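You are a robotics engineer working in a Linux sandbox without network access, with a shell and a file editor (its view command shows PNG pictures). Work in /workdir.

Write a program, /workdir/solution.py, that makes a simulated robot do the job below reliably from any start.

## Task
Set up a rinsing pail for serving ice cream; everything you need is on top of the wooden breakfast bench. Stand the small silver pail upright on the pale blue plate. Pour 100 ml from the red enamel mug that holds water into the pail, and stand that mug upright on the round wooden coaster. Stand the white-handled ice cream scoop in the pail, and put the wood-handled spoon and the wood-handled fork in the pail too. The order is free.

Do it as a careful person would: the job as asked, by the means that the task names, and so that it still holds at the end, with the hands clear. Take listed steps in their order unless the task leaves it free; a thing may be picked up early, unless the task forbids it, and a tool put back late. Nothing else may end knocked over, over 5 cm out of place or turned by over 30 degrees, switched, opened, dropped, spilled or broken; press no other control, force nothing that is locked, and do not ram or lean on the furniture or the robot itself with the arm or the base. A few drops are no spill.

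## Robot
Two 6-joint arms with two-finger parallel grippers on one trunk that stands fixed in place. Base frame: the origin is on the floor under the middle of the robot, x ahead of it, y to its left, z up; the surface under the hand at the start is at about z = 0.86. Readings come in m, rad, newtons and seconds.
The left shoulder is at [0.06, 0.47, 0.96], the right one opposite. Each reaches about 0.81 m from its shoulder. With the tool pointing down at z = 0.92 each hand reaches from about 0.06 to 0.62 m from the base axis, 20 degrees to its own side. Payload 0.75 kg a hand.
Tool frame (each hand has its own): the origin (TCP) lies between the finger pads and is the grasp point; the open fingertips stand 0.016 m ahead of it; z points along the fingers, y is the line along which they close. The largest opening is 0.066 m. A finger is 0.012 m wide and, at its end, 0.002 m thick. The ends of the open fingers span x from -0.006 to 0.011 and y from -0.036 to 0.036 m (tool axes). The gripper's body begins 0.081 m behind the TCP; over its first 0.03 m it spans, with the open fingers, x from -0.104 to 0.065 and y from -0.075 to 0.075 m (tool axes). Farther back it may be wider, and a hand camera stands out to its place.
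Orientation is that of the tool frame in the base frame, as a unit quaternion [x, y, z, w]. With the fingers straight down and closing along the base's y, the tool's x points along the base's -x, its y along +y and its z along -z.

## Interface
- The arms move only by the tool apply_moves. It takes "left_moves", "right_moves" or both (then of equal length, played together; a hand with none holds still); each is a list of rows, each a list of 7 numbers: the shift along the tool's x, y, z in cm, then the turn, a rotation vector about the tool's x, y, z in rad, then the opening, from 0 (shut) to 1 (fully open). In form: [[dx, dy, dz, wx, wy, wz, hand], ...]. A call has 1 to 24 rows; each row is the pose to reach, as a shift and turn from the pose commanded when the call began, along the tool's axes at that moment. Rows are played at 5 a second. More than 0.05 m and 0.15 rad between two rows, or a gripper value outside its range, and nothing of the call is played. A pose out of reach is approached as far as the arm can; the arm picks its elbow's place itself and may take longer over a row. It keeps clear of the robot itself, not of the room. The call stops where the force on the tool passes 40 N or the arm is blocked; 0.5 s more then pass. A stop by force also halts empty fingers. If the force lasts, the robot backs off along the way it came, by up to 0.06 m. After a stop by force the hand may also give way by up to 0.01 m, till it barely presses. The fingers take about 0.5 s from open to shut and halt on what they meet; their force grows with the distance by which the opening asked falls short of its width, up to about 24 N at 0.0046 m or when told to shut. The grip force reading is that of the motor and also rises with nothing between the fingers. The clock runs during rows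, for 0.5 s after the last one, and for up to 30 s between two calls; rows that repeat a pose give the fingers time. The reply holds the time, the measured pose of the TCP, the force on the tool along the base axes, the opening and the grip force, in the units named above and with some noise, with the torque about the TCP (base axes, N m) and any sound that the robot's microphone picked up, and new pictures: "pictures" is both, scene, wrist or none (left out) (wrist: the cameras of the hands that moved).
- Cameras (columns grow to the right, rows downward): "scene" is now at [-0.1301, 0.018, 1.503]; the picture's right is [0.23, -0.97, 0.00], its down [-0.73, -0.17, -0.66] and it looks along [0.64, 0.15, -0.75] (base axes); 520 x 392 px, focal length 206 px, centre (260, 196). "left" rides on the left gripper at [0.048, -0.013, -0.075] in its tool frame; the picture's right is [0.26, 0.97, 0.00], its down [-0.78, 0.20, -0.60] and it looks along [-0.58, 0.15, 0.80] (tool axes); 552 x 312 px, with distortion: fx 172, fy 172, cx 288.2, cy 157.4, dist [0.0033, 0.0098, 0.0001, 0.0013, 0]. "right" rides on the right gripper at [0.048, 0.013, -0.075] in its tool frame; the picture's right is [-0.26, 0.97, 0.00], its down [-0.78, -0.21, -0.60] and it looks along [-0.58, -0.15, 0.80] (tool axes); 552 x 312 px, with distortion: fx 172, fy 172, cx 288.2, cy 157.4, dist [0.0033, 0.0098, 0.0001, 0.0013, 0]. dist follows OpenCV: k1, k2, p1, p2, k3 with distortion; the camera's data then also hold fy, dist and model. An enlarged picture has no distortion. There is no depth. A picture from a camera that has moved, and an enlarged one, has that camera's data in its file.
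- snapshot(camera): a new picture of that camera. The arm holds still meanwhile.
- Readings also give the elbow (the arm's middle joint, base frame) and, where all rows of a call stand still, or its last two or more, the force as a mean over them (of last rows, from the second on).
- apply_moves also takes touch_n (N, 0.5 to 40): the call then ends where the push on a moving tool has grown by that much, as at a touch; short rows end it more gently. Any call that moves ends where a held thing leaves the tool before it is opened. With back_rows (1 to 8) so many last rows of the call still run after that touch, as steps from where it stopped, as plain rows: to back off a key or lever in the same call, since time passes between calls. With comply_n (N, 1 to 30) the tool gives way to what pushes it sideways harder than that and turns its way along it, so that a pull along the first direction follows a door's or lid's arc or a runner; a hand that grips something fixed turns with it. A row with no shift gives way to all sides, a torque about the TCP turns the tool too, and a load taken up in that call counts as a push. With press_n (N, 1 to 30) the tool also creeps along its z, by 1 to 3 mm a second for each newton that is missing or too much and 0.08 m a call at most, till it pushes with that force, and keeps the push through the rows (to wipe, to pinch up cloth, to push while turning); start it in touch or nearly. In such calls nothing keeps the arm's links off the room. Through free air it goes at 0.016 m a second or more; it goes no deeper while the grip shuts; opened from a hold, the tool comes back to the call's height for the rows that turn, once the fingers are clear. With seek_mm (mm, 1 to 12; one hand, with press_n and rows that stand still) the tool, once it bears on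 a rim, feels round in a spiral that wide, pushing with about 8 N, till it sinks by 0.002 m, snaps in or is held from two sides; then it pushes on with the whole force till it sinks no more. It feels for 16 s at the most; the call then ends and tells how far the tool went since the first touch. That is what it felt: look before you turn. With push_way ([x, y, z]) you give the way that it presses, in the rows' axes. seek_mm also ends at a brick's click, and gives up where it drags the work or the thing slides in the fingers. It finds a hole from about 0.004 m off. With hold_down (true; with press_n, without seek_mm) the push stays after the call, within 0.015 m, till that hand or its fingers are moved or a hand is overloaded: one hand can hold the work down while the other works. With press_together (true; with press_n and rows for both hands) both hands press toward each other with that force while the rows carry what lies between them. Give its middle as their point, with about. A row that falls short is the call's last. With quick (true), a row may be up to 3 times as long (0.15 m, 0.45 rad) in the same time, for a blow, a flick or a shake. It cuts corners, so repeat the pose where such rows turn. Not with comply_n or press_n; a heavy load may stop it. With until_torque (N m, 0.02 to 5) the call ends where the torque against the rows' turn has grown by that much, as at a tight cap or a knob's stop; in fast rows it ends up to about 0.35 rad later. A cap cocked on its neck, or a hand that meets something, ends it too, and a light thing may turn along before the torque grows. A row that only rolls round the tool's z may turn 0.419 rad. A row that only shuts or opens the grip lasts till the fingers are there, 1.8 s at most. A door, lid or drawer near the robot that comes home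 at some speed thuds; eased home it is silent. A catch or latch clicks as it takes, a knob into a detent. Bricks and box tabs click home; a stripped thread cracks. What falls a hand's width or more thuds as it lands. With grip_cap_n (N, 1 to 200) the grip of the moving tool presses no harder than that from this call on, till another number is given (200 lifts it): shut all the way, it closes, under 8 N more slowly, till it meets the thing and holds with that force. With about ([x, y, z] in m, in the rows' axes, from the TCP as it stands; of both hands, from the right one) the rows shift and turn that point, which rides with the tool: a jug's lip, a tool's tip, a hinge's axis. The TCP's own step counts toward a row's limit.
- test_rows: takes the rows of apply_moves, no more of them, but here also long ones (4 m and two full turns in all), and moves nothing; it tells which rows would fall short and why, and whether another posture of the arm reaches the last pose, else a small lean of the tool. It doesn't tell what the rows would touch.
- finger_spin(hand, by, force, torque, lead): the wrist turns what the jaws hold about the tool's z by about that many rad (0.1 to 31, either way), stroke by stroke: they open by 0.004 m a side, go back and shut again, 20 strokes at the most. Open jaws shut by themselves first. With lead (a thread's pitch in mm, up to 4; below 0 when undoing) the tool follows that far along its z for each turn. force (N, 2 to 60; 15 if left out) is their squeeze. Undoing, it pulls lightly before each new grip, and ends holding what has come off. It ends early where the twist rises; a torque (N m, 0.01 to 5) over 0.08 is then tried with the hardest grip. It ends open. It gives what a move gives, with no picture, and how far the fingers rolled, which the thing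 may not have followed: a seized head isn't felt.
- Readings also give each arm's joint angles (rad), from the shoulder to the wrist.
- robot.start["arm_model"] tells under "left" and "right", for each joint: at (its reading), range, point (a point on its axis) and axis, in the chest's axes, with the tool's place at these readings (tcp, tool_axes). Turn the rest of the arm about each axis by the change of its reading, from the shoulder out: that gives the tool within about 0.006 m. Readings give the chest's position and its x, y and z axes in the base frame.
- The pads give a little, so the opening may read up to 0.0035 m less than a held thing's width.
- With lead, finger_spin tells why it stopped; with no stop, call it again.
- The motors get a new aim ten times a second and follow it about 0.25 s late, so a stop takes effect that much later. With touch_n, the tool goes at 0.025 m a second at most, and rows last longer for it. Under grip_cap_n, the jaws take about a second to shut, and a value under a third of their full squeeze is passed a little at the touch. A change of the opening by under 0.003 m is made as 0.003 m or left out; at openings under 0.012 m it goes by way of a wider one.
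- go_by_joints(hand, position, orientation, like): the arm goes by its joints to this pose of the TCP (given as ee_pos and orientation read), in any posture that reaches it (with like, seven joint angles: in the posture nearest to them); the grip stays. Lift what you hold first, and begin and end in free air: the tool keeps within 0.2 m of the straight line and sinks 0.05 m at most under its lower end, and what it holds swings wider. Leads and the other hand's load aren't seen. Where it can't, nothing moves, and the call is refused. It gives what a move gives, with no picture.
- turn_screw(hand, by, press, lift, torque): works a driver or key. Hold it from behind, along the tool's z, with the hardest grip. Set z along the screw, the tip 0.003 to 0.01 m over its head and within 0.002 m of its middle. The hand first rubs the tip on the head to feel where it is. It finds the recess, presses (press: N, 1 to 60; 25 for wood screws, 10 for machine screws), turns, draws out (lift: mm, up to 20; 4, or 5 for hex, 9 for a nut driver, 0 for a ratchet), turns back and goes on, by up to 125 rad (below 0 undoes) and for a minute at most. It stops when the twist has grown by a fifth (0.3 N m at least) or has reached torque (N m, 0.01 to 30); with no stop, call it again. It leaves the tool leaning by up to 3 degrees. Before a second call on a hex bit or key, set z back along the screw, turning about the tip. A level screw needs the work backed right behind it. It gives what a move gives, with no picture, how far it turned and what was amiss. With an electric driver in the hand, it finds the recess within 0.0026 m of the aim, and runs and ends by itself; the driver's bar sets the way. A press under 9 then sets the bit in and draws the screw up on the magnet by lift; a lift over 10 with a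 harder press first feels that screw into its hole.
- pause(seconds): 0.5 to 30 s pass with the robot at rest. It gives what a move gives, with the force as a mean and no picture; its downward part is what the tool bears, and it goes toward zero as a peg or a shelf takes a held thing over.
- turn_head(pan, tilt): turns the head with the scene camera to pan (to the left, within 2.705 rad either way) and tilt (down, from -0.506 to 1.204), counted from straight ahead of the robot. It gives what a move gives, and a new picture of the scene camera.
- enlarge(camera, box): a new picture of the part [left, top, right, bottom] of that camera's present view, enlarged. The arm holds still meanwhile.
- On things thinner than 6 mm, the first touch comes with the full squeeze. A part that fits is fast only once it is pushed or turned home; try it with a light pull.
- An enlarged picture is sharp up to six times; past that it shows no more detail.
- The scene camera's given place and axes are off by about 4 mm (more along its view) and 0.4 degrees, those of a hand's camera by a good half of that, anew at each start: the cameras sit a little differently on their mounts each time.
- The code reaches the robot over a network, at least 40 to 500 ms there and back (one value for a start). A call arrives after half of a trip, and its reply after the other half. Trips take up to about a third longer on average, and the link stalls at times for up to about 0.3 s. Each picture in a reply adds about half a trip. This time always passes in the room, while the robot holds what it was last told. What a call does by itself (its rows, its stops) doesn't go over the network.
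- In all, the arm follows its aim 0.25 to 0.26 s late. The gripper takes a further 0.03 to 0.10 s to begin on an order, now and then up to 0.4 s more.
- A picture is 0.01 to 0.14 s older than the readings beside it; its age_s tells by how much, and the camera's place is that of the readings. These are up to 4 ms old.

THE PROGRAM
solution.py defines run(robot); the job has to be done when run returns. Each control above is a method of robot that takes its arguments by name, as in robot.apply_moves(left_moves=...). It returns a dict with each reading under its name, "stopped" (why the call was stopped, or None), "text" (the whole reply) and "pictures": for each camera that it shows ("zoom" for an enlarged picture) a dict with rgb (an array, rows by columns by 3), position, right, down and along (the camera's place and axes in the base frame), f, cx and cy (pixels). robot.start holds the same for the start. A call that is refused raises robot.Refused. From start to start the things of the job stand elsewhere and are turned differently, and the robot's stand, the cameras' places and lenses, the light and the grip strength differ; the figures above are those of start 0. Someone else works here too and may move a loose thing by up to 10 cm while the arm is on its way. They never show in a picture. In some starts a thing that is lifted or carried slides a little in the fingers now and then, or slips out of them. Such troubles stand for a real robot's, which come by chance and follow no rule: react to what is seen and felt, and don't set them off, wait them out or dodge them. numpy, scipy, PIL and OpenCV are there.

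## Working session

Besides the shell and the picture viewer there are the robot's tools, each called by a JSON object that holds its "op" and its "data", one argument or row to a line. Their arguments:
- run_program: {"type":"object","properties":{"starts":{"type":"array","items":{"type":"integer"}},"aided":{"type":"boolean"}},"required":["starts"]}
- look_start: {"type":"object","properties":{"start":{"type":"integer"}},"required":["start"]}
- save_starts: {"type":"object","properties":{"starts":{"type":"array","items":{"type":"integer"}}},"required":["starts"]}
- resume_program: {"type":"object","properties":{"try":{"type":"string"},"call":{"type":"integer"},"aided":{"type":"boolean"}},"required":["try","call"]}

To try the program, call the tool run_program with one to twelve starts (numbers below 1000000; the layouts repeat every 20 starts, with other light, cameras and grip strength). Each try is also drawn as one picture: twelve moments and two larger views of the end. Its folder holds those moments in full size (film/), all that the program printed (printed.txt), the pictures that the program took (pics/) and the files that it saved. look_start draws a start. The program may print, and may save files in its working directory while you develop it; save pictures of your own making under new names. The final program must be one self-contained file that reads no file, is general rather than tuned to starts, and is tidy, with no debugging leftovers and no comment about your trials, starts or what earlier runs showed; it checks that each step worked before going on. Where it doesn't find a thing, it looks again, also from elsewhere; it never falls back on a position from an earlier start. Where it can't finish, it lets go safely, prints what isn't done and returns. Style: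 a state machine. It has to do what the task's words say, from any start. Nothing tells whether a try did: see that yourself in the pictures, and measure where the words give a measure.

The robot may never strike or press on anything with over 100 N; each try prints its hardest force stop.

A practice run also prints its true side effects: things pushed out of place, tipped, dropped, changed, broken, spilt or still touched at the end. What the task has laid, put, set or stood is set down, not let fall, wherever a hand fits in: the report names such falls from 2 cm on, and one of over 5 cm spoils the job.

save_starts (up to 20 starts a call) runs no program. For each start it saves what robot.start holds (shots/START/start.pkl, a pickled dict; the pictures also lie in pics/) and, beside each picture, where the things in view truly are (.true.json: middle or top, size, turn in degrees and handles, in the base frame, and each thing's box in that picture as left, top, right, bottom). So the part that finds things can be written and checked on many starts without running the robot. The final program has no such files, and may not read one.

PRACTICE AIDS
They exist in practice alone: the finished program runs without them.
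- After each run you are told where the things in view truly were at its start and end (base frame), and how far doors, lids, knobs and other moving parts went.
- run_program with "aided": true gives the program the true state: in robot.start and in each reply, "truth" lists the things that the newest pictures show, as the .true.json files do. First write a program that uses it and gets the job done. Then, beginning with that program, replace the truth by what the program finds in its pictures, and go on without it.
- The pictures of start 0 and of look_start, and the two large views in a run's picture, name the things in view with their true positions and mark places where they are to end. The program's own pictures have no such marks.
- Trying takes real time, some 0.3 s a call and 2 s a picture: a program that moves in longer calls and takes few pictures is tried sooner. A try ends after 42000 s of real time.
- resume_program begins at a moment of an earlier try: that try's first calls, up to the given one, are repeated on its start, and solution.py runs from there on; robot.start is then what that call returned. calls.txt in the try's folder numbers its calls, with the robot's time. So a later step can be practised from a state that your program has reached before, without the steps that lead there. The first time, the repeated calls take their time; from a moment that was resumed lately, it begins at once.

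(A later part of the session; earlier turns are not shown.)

{"op": "run_program", "data": {
  "starts": [1],
  "aided": true
}}

```text
start 1: the program ran to its end; ended at 132 s after 95 calls; force stops 1, the hardest at 62 N; side effects: none; picture: runs/003_start1/film.png
truly, at the start (base frame, m): ice pail middle [0.43, -0.03, 0.91], turned 90.0 degrees; dessert plate middle [0.39, 0.15, 0.866], turned 90.0 degrees; enamel camping mug middle [0.432, 0.324, 0.897], turned 81.0 degrees; birch coaster middle [0.406, 0.467, 0.864], turned 92.0 degrees; ice cream scoop middle [0.277, 0.41, 0.873], turned 85.0 degrees; wood-handled spoon middle [0.305, -0.223, 0.864], turned -106.0 degrees; wood-handled fork middle [0.336, -0.095, 0.864], turned 90.0 degrees; enamel water jug middle [0.573, -0.43, 0.945], turned -150.0 degrees; halved orange middle [0.558, 0.205, 0.892], turned 170.0 degrees; halved orange middle [0.558, 0.295, 0.892], turned -150.0 degrees; batter jug middle [0.583, -0.668, 0.92], turned -110.0 degrees; stoneware mug middle [0.561, 0.025, 0.905], turned -120.0 degrees; ground coffee jar middle [0.57, -0.23, 0.903], turned -90.0 degrees
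truly, at the end (base frame, m): ice pail middle [0.43, -0.03, 0.91], turned 90.0 degrees; dessert plate middle [0.39, 0.15, 0.866], turned 90.0 degrees; enamel camping mug middle [0.432, 0.324, 0.897], turned 81.0 degrees; birch coaster middle [0.406, 0.467, 0.864], turned 92.0 degrees; ice cream scoop middle [0.277, 0.41, 0.873], turned 85.0 degrees; wood-handled spoon middle [0.305, -0.223, 0.864], turned -106.0 degrees; wood-handled fork middle [0.336, -0.095, 0.864], turned 90.0 degrees; enamel water jug middle [0.573, -0.43, 0.945], turned -150.0 degrees; ground coffee jar middle [0.57, -0.23, 0.903], turned -90.0 degrees; coffee bean jar middle [0.57, -0.1, 0.903], turned -90.0 degrees; batter jug middle [0.583, -0.668, 0.92], turned -110.0 degrees; breakfast bench third top drawer middle [0.551, -0.282, 0.646], slid to 0.0 (shut 0.0, open 0.71)
truly, parts that move: breakfast bench third top drawer slides from 0 (shut) to 710 (open) mm: 0 at the start, 0 to 0 on the way, 0 at the end; coffee brewer switch turns from 0 (shut) to 50 (open) degrees: -0 at the start, -0 to -0 on the way, -0 at the end
ng as the tool got"]
82 hold t 112.0 p [ 0.33   -0.3805  0.8772] err mm [0. 0. 0.] deg [0. 0. 0.] F [ 0.1 -0.9  5.1] gap 0.0329 0.1  ["right joints allow a turn about the tool's z of: [2.618, -3.316]", 'stops so far: 1, the hardest at 62 N']
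85 above t 115.0 p [ 0.3313 -0.3798  0.9345] err mm [1.3 0.2 4.5] deg [ 0.2 -0.6 -0.7] F [ 1.7 -0.2  5.4] gap 0.033 0.0  ["right joints allow a turn about the tool's z of: [2.618, -3.316]", 'stops so far: 1, the hardest at 62 N']
86 touch 4 t 119.3 p [ 0.333  -0.379   0.8774] err mm [0. 0. 0.] deg [0. 0. 0.] F [ 1.4 -0.2  2.5] gap 0.0329 0.1 stopped in row 17 (right hand): the force on the tool changed by as much as was asked; the commanded pose now lies on the row's line, as far along as the tool got ["right joints allow a turn about the tool's z of: [2.618, -3.316]", 'stops so far: 1, the hardest at 62 N', "stopped in row 17 (right hand): the force on the tool changed by as much as was asked; the commanded pose now lies on the row's line, as far along as the tool got"]
87 hold t 120.5 p [ 0.331  -0.3797  0.8776] err mm [-2.  -0.7  0.2] deg [-0.2  0.5 -0.1] F [-2.  -0.5 -3.4] gap 0.033 0.0  ["right joints allow a turn about the tool's z of: [2.618, -3.316]", 'stops so far: 1, the hardest at 62 N']
90 above t 123.5 p [ 0.3283 -0.3806  0.9342] err mm [-1.7 -0.6  4.2] deg [-0.2  0.2 -0.3] F [1.4 0.2 6.9] gap 0.033 0.1  ["right joints allow a turn about the tool's z of: [2.618, -3.316]", 'stops so far: 1, the hardest at 62 N']
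91 touch 8 t 127.8 p [ 0.3292 -0.3797  0.8774] err mm [0. 0. 0.] deg [0. 0. 0.] F [ 0.4 -0.2  1.2] gap 0.0329 0.0 stopped in row 17 (right hand): the force on the tool changed by as much as was asked; the commanded pose now lies on the row's line, as far along as the tool got ["right joints allow a turn about the tool's z of: [2.618, -3.316]", 'stops so far: 1, the hardest at 62 N', "stopped in row 17 (right hand): the force on the tool changed by as much as was asked; the commanded pose now lies on the row's line, as far along as the tool got"]
92 hold t 129.1 p [ 0.3274 -0.381   0.8773] err mm [-1.8 -1.3 -0.1] deg [-0.2  0.6 -0. ] F [-6.2 -1.7 -2. ] gap 0.033 0.0  ["right joints allow a turn about the tool's z of: [2.618, -3.316]", 'stops so far: 1, the hardest at 62 N']
95 above t 132.1 p [ 0.3301 -0.3803  0.935 ] err mm [ 0.1 -0.3  5. ] deg [-0.2  0.2 -0. ] F [0.4 1.2 7.4] gap 0.033 0.0  ["right joints allow a turn about the tool's z of: [2.618, -3.316]", 'stops so far: 1, the hardest at 62 N']
```

```bash
cd /workdir; sed -e 's/\["[a-z]* joints allow[^"]*",\?//' -e "s/'stops so far[^']*'//" runs/003_start1/printed.txt | cut -c1-330 | head -62
```

```text
fk err (np.float64(0.0003126835691969062), np.float64(0.0008693337833812022)) (np.float64(0.0005762960284676145), np.float64(0.0008782168964793635)) [ 0.0003  0.0008 -0.0011 -0.0008 -0.0001 -0.    ]
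1 park t 3.4 p [0.1222 0.7458 1.1891] err mm [  2.2   5.8 -10.9] deg [-2.1  0.6 -0.1] F [ 0.5  1.5 -8.9] gap 0.066 0.1  
2 park t 5.9 p [ 0.1214 -0.7391  1.1969] err mm [ 1.4  0.9 -3.1] deg [0.1 0.2 0.3] F [ -0.3  11.5 -12.8] gap 0.066 0.1  
10 line t 14.3 p [0.3493 0.5005 0.9994] err mm [-0.7  0.5 -0.6] deg [-0.1  0.7  0.1] F [3.5 1.5 5.9] gap 0.066 0.0  ]
14 line t 17.3 p [0.3493 0.5004 0.9412] err mm [-0.7  0.4  1.2] deg [-0.1  0.3  0.1] F [1.4 0.1 5.6] gap 0.066 0.0  ]
18 line t 22.3 p [0.3478 0.5005 0.9383] err mm [-2.2  0.5 -1.7] deg [-0.1  0.6 -0.2] F [-2.3  1.   1.7] gap 0.066 0.1  ]
19  settle (left [-1.6 -0.4 -1.8]) t 23.5 p [0.3484 0.4996 0.9382] err mm [-3.8  0.1 -3.5] deg [-0.1  0.9  0.1] F [-5.   0.9  1.8] gap 0.066 0.1  ]
20  settle (left [-0.9 -0.4 -1.3]) t 24.8 p [0.3491 0.4996 0.9387] err mm [-4.7 -0.3 -4.8] deg [-0.   1.1  0.3] F [-9.6  0.3 -2.2] gap 0.066 0.1  ]
24 line t 32.5 p [0.3497 0.5004 0.9391] err mm [-0.3  0.4 -0.9] deg [-0.1  0.2  0.6] F [2.6 1.6 5.3] gap 0.066 0.0  ]
27 line t 37.0 p [0.3276 0.3035 0.9964] err mm [-2.4  3.5 -3.6] deg [ 0.2  0.5 -0.3] F [-10.6   8.   -5.8] gap 0.066 0.0  ]
28  settle (left [ 0.2 -1.1 -0.2]) t 38.2 p [0.3302 0.2989 0.9998] err mm [-2.2  2.4 -3.8] deg [ 0.3  0.8 -0. ] F [-9.8  6.6 -5. ] gap 0.066 0.1  ]
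31 line t 41.3 p [0.3304 0.3001 0.9926] err mm [ 0.4  0.1 -7.4] deg [1.  1.6 0.6] F [ 9.2 -9.6  2.1] gap 0.066 0.0  ]
32  settle (left [0.6 0.4 0.3]) t 42.6 p [0.3306 0.3004 1.0003] err mm [ 1.   0.5 -7.1] deg [1.  1.2 0.4] F [10.  -8.8  3.3] gap 0.066 0.1  ]
35 line t 46.6 p [0.3314 0.002  1.014 ] err mm [ 1.4  2.  -6. ] deg [0.7 0.1 0.6] F [-13.   23.9  -9.5] gap 0.066 0.0  ]
36  settle (left [-0.4 -0.8 -2.5]) t 47.9 p [ 0.3296 -0.0008  1.0175] err mm [ 1.   1.2 -8.5] deg [1.1 0.4 0.4] F [ 1.  -0.6  2.8] gap 0.066 0.1  ]
37  settle (left [-0.3 -0.9 -1.6]) t 49.2 p [ 0.3297 -0.0009  1.0184] err mm [  0.7   0.3 -10.1] deg [1.3 0.7 0.2] F [-0.6  0.7  1.4] gap 0.066 0.1  ]
40 line t 51.9 p [0.3308 0.001  0.993 ] err mm [  0.8   1.  -27. ] deg [ 3.1  1.8 -0.1] F [ 11.3 -16.9   1.9] gap 0.066 0.0  ]
41  settle (left [ 0.2 -1.1 -1.4]) t 53.1 p [ 0.3302 -0.0011  1.0186] err mm [  1.   -0.1 -28.4] deg [ 3.   1.7 -0.1] F [ 3.5 -4.3 -4.7] gap 0.066 0.1  ]
42  settle (left [-0.2 -0.7  0.7]) t 54.4 p [ 0.3298 -0.0007  1.0207] err mm [  0.8  -0.8 -27.7] deg [ 2.7  1.5 -0. ] F [ 4.5 -6.2 -4. ] gap 0.066 0.1  ]
48 line t 65.5 p [ 0.3299 -0.3999  1.0007] err mm [-0.1  0.1  0.7] deg [-0.1  0.3  0.2] F [2.  0.1 6.5] gap 0.066 0.0  ]
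52 line t 68.5 p [ 0.3303 -0.3996  0.9222] err mm [0.3 0.4 2.2] deg [0.  0.1 0.2] F [0.2 0.8 6.7] gap 0.066 0.0  ]
53  settle (left [-0.7  0.3 -2. ]) t 69.8 p [ 0.3293 -0.3997  0.918 ] err mm [-0.4  0.7  0.2] deg [0.  0.2 0.5] F [0.5 0.4 6.4] gap 0.066 0.0  ]
54  settle (left [-0.8 -0.1 -2.9]) t 71.0 p [ 0.3292 -0.4001  0.9171] err mm [-1.2  0.6 -2.7] deg [0.  0.6 0.5] F [-0.7  1.1  3.1] gap 0.066 0.1  ]
58 line t 76.0 p [ 0.3282 -0.2538  0.9165] err mm [-1.8 -3.8 -3.5] deg [-0.2  0.4 -0.4] F [-9.8 -8.5 -1.7] gap 0.066 0.0  ]
59  settle (left [ 0.1  0.6 -0.1]) t 77.2 p [ 0.3301 -0.2494  0.9199] err mm [-1.7 -3.2 -3.6] deg [-0.2  0.4 -0.2] F [-9.3 -9.4 -3.1] gap 0.066 0.1  ]
63 line t 85.1 p [ 0.3287 -0.2502  0.9169] err mm [-1.3 -0.2 -3.1] deg [-0.3  0.3  0.7] F [2.6 2.5 4.9] gap 0.066 0.0  ]
64  settle (left [-1.  -1.3 -2.9]) t 86.4 p [ 0.329  -0.2513  0.9171] err mm [-2.3 -1.5 -6. ] deg [-0.7  0.8  0.4] F [-4.5 -4.6 -2.8] gap 0.066 0.0  ]
65  settle (left [-0.8 -1.6 -2.8]) t 87.6 p [ 0.3292 -0.2516  0.9172] err mm [-3.1 -3.1 -8.8] deg [-1.1  1.2 -0.1] F [-2.1 -3.4 -4.6] gap 0.066 0.0  ]
68 line t 92.5 p [ 0.3293 -0.2516  0.9102] err mm [-0.7 -1.6 -9.8] deg [-1.   1.1 -0.4] F [ 6.5  7.1 -4.6] gap 0.066 0.1  ]
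69  settle (left [-0.8 -0.2 -1.6]) t 93.8 p [ 0.3292 -0.2502  0.9184] err mm [ -1.5  -1.8 -11.4] deg [-1.2  1.3 -0.4] F [ 6.3  6.3 -6.4] gap 0.066 0.1  ]
70  settle (left [-0.7 -0.3 -0.5]) t 95.0 p [ 0.3293 -0.2503  0.9195] err mm [ -2.2  -2.1 -11.9] deg [-1.6  1.4 -0. ] F [ 5.   4.5 -8.1] gap 0.066 0.0  ]
73 line t 98.9 p [ 0.3321 -0.0032  1.0111] err mm [ 2.1 -3.2 -8.9] deg [-1.2  0.4 -0.5] F [-12.8 -22.3  -8. ] gap 0.066 0.1  ]
74  settle (left [0.6 1.5 2.1]) t 100.1 p [0.3306 0.0015 1.0221] err mm [ 2.7 -1.7 -6.8] deg [-0.7  0.3 -0.1] F [-12.1 -23.2  -9.3] gap 0.066 0.2  ]
75  settle (left [-0.9  1.5 -2.1]) t 101.4 p [0.3291 0.0015 1.0179] err mm [ 1.8 -0.2 -8.9] deg [-0.7  0.5  0.3] F [-12.  -22.1  -9.8] gap 0.066 0.0  ]
80 above t 109.4 p [ 0.33   -0.3805  0.8772] err mm [0. 0. 0.] deg [0. 0. 0.] F [-1.2  0.   6.6] gap 0.0329 0.0 stopped in row 4 (right hand): the force on the tool passed its limit at 62 N (the readings are from after the stop); the commanded pose is now the measured one  , 'stopped in row 4 (right hand): the force on the tool 
81 touch 2 t 110.7 p [ 0.33   -0.3805  0.8772] err mm [0. 0. 0.] deg [0. 0. 0.] F [ 0.3 -0.6  4.3] gap 0.0329 0.1 stopped in row 2 (right hand): the force on the tool changed by as much as was asked; the commanded pose now lies on the row's line, as far along as the tool got  , "stopped in row 2 (right hand): the force on the to
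82 hold t 112.0 p [ 0.33   -0.3805  0.8772] err mm [0. 0. 0.] deg [0. 0. 0.] F [ 0.1 -0.9  5.1] gap 0.0329 0.1   ]
85 above t 115.0 p [ 0.3313 -0.3798  0.9345] err mm [1.3 0.2 4.5] deg [ 0.2 -0.6 -0.7] F [ 1.7 -0.2  5.4] gap 0.033 0.0   ]
86 touch 4 t 119.3 p [ 0.333  -0.379   0.8774] err mm [0. 0. 0.] deg [0. 0. 0.] F [ 1.4 -0.2  2.5] gap 0.0329 0.1 stopped in row 17 (right hand): the force on the tool changed by as much as was asked; the commanded pose now lies on the row's line, as far along as the tool got  , "stopped in row 17 (right hand): the force on the 
87 hold t 120.5 p [ 0.331  -0.3797  0.8776] err mm [-2.  -0.7  0.2] deg [-0.2  0.5 -0.1] F [-2.  -0.5 -3.4] gap 0.033 0.0   ]
90 above t 123.5 p [ 0.3283 -0.3806  0.9342] err mm [-1.7 -0.6  4.2] deg [-0.2  0.2 -0.3] F [1.4 0.2 6.9] gap 0.033 0.1   ]
91 touch 8 t 127.8 p [ 0.3292 -0.3797  0.8774] err mm [0. 0. 0.] deg [0. 0. 0.] F [ 0.4 -0.2  1.2] gap 0.0329 0.0 stopped in row 17 (right hand): the force on the tool changed by as much as was asked; the commanded pose now lies on the row's line, as far along as the tool got  , "stopped in row 17 (right hand): the force on the 
92 hold t 129.1 p [ 0.3274 -0.381   0.8773] err mm [-1.8 -1.3 -0.1] deg [-0.2  0.6 -0. ] F [-6.2 -1.7 -2. ] gap 0.033 0.0   ]
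95 above t 132.1 p [ 0.3301 -0.3803  0.935 ] err mm [ 0.1 -0.3  5. ] deg [-0.2  0.2 -0. ] F [0.4 1.2 7.4] gap 0.033 0.0   ]
```

```bash
cd /workdir; cat > dev/L.py <<'E'
import pickle,glob,cv2,numpy as np,os,json
def rundir(n):
    return sorted(glob.glob('/workdir/runs/%03d_*'%n))[0] if isinstance(n,int) else n
def load(n):
    return pickle.load(open(rundir(n)+'/log.pkl','rb'))
def pic(n,log,i,cam=None):
    ps=log[i][2]['pictures']; cam=cam or list(ps)[0]
    p=dict(ps[cam]); p['rgb']=cv2.imread('%s/pics/%03d_%s.png'%(rundir(n),i,cam))[:,:,::-1].copy(); return p
def sheet(ims,cols,path='/tmp/a.png',scale=1):
    ims=[cv2.resize(i,None,fx=scale,fy=scale,interpolation=cv2.INTER_AREA if scale<1 else cv2.INTER_CUBIC) if scale!=1 else i for i in ims]
    ims=[np.dstack([i]*3) if i.ndim==2 else i for i in ims]
    h=max(i.shape[0] for i in ims); w=max(i.shape[1] for i in ims); rows=(len(ims)+cols-1)//cols
    o=np.zeros((rows*h,cols*w,3),np.uint8)
    for k,i in enumerate(ims): o[k//cols*h:k//cols*h+i.shape[0],k%cols*w:k%cols*w+i.shape[1]]=i
    cv2.imwrite(path,o[:,:,::-1])
np.set_printoptions(precision=4,suppress=True,linewidth=200)
E
python3 -c "
import sys; sys.path.insert(0,'dev')
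from L import *
log,notes=load(3)
for i in (45,78,79): print(i,[l for l in log[i][2]['text'].split('\n') if 'ee_pos' in l or not l.startswith(('left_','right_','chest','head'))], log[i][2].keys() if i==78 else '')
ids=[n[0] for n in notes if n[1] in('hand',)]
print(ids)
sheet([pic(3,log,i) for i in [11,12,13,15,16,17,21,25,33,60,66,71]],3)
"
```

```text
45 ['time_s: 57.1', 'left_ee_pos: [0.3296, 0.0011, 1.1372]', 'right_ee_pos: [0.1207, -0.74, 1.1972]', "left joints allow a turn about the tool's z of: [2.967, -2.967]"] 
78 ['time_s: 103.6', 'left_ee_pos: [0.1216, 0.7458, 1.1895]', 'right_ee_pos: [0.3281, 0.0003, 1.0305]', 'right hand out of reach, approached as far as the arm can: row 1 (row 1: the arm is stretched; short by 0.014 m and 0.0 rad)', "right joints allow a turn about the tool's z of: [2.967, -2.967]"] dict_keys(['stopped', 'text', 'time_s', 'left_ee_pos', 'left_orientation', 'left_force', 'left_torque', 'left_finger_gap', 'left_gripper_force', 'left_joint angles', 'left_elbow', 'right_ee_pos', 'right_orientation', 'right_force', 'right_torque', 'right_finger_gap', 'right_gripper_force', 'right_joint angles', 'right_elbow', 'right hand out of reach, approached as far as the arm can', "right joints allow a turn about the tool's z of", 'chest position', 'chest axes', 'head pan, tilt', 'truth', 'pictures'])
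79 ['time_s: 107.7', 'left_ee_pos: [0.1216, 0.7457, 1.1896]', 'right_ee_pos: [0.3278, -0.3815, 0.9329]', "right joints allow a turn about the tool's z of: [2.618, -3.316]"] 
[11, 15, 21, 25, 29, 33, 38, 43, 49, 55, 60, 66, 71, 76][ WARN:0@0.028] global loadsave.cpp:275 findDecoder imread_('/workdir/runs/003_start1/pics/011_left.png'): can't open/read file: check file path/integrity
Traceback (most recent call last):
  File "<string>", line 8, in <module>
    sheet([pic(3,log,i) for i in [11,12,13,15,16,17,21,25,33,60,66,71]],3)
           ~~~^^^^^^^^^
  File "/workdir/dev/L.py", line 8, in pic
    p=dict(ps[cam]); p['rgb']=cv2.imread('%s/pics/%03d_%s.png'%(rundir(n),i,cam))[:,:,::-1].copy(); return p
                              ~~~~~~~~~~~~~~~~~~~~~~~~~~~~~~~~~~~~~~~~~~~~~~~~~~~^^^^^^^^^^
TypeError: 'NoneType' object is not subscriptable
```

View /tmp/a.png

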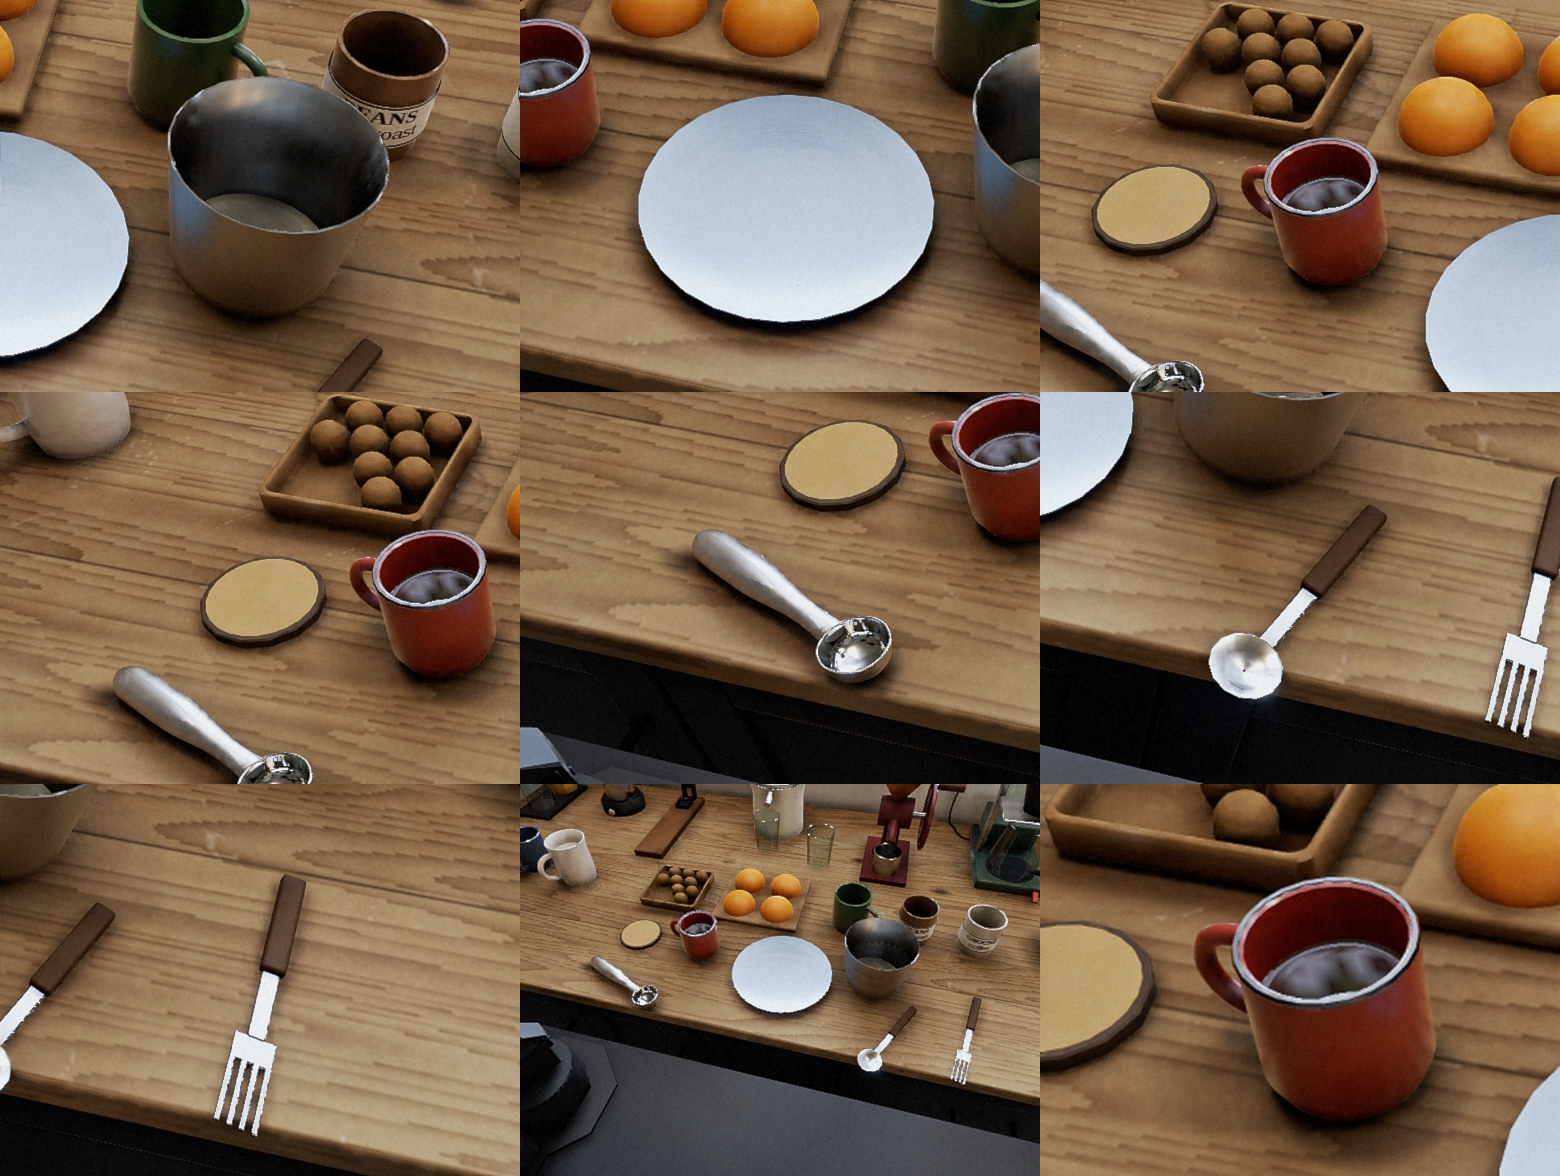

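```bash
cd /workdir; ls runs/003_start1/pics | grep -v json | tr '\n' ' '; du -sh runs/*; df -h /workdir /tmp
```

```text
000_left.png 000_right.png 000_scene.png 004_scene.png 005_zoom.png 006_zoom.png 007_zoom.png 008_zoom.png 009_zoom.png 013_left.png 014_zoom.png 015_zoom.png 017_left.png 019_zoom.png 020_zoom.png 025_left.png 026_zoom.png 030_left.png 031_zoom.png 035_left.png 036_zoom.png 040_left.png 041_zoom.png 046_left.png 047_zoom.png 052_left.png 053_zoom.png 059_right.png 061_zoom.png 062_zoom.png 067_right.png 068_zoom.png 069_zoom.png 073_right.png 074_zoom.png 080_right.png 081_zoom.png 086_right.png 087_zoom.png 092_right.png 093_zoom.png 100_zoom.png 107_zoom.png 113_zoom.png 15M	runs/002_start0
17M	runs/003_start1
Filesystem      Size  Used Avail Use% Mounted on
/dev/vda        252G  1.5G   80G   2% /
/dev/vda        252G  1.5G   80G   2% /
```

```bash
cd /workdir; python3 - <<'E'
import re
s=open('dev/L.py').read()
s=s.replace('''    return pickle.load(open(rundir(n)+'/log.pkl','rb'))
''','''    log,notes=pickle.load(open(rundir(n)+'/log.pkl','rb'))
    nums=sorted({int(os.path.basename(f).split('_')[0]) for f in glob.glob(rundir(n)+'/pics/*.png')})
    have=[e for e in log if e[2]['pictures']]
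    for e,k in zip(have[::-1],nums[::-1]): e[2]['picno']=k
    return log,notes
''').replace("(rundir(n),i,cam)","(rundir(n),log[i][2]['picno'],cam)")
open('dev/L.py','w').write(s)
E
python3 -c "
import sys; sys.path.insert(0,'dev')
from L import *
log,notes=load(3)
sheet([pic(3,log,i) for i in [11,12,13,15,16,17,21,25,33,60,66,71]],3)
"
```

```text
Traceback (most recent call last):
  File "<string>", line 5, in <module>
    sheet([pic(3,log,i) for i in [11,12,13,15,16,17,21,25,33,60,66,71]],3)
    ~~~~~^^^^^^^^^^^^^^^^^^^^^^^^^^^^^^^^^^^^^^^^^^^^^^^^^^^^^^^^^^^^^^^^^
  File "/workdir/dev/L.py", line 15, in sheet
    ims=[np.dstack([i]*3) if i.ndim==2 else i for i in ims]
                             ^^^^^^
AttributeError: 'dict' object has no attribute 'ndim'
```

View /tmp/a.png

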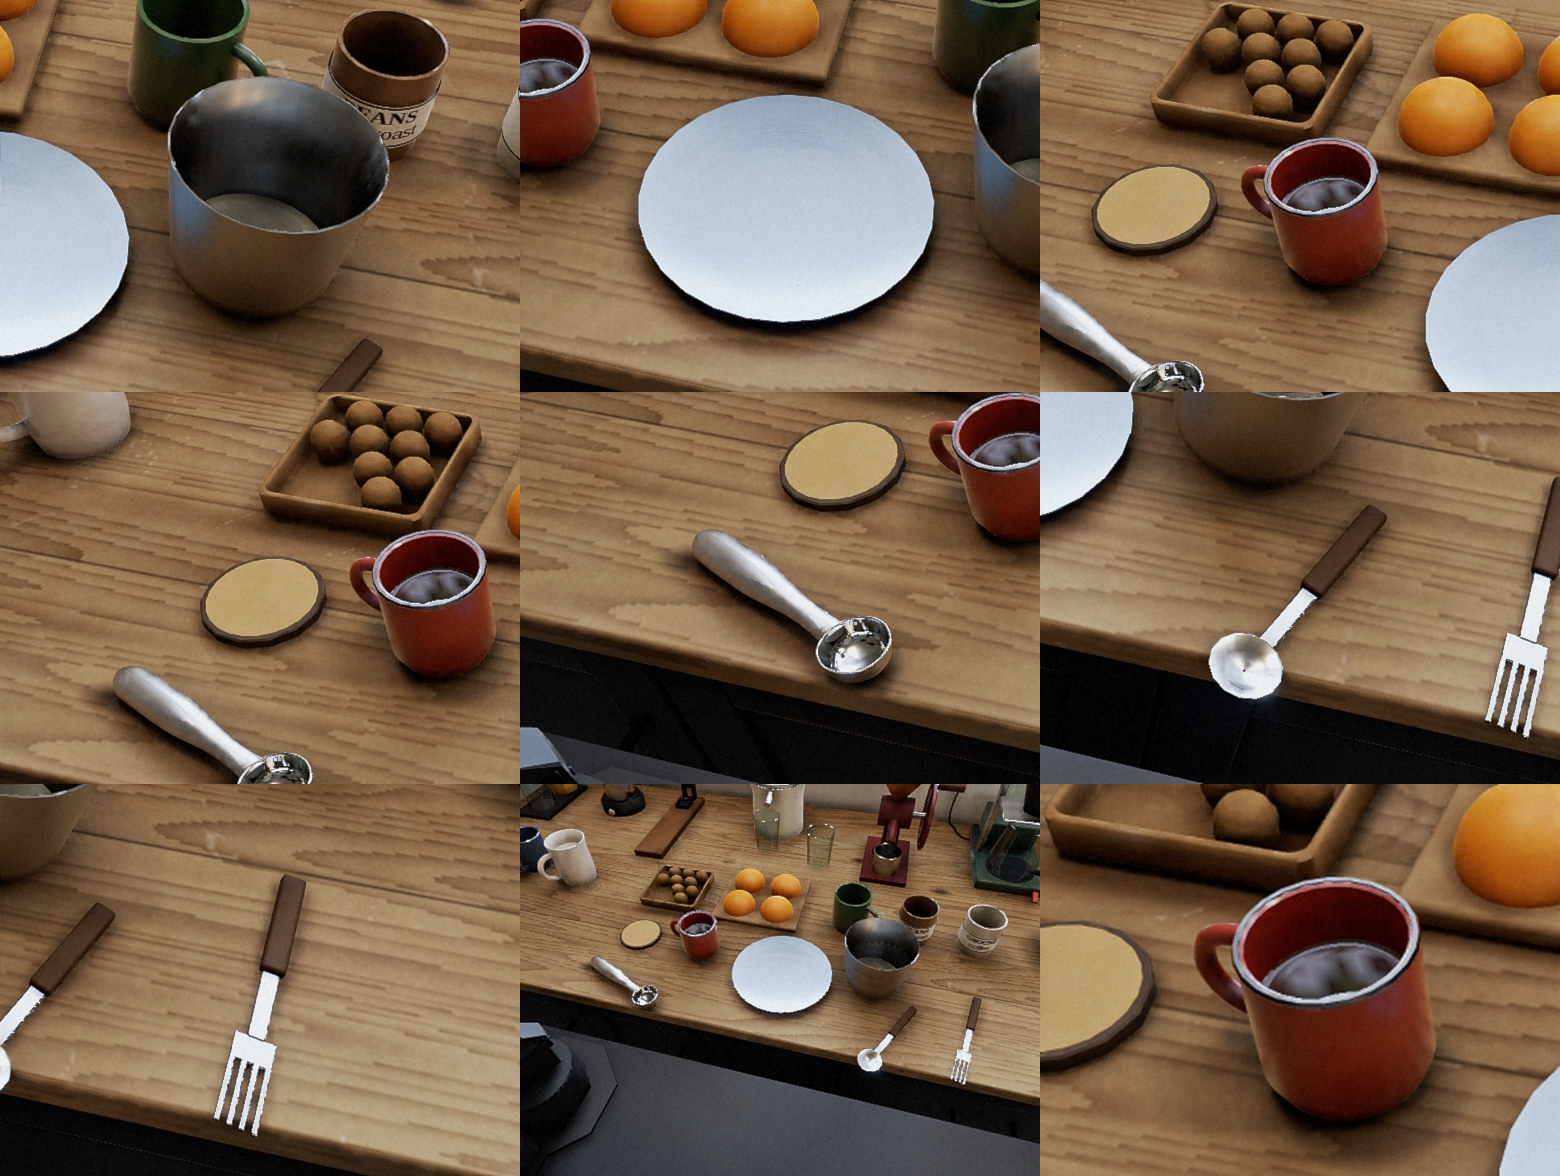

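```bash
cd /workdir; rm /tmp/a.png; sed -i "s|^def sheet(ims,cols,path='/tmp/a.png',scale=1):|&\n    ims=[i['rgb'] if isinstance(i,dict) else i for i in ims]|" dev/L.py; echo "if os.path.exists('/tmp/a.png'): os.remove('/tmp/a.png')" >> dev/L.py
python3 -c "
import sys; sys.path.insert(0,'dev')
from L import *
log,notes=load(3)
sheet([pic(3,log,i) for i in [11,12,13,15,16,17,21,25,33,60,66,71]],3)
"; head -20 runs/003_start1/calls.txt | tr '\n' ';'
```

```text
1 3.4 s go_by_joints;2 5.9 s go_by_joints;3 7.3 s turn_head;4 7.8 s enlarge;5 8.3 s enlarge;6 8.8 s enlarge;7 9.3 s enlarge;8 9.9 s enlarge;9 12.5 s go_by_joints;10 14.3 s apply_moves;11 14.7 s snapshot;12 15.2 s enlarge;13 15.7 s enlarge;14 17.3 s apply_moves;15 17.6 s snapshot;16 18.2 s enlarge;17 18.7 s enlarge;18 22.3 s apply_moves;19 23.5 s apply_moves;20 24.8 s apply_moves;
```

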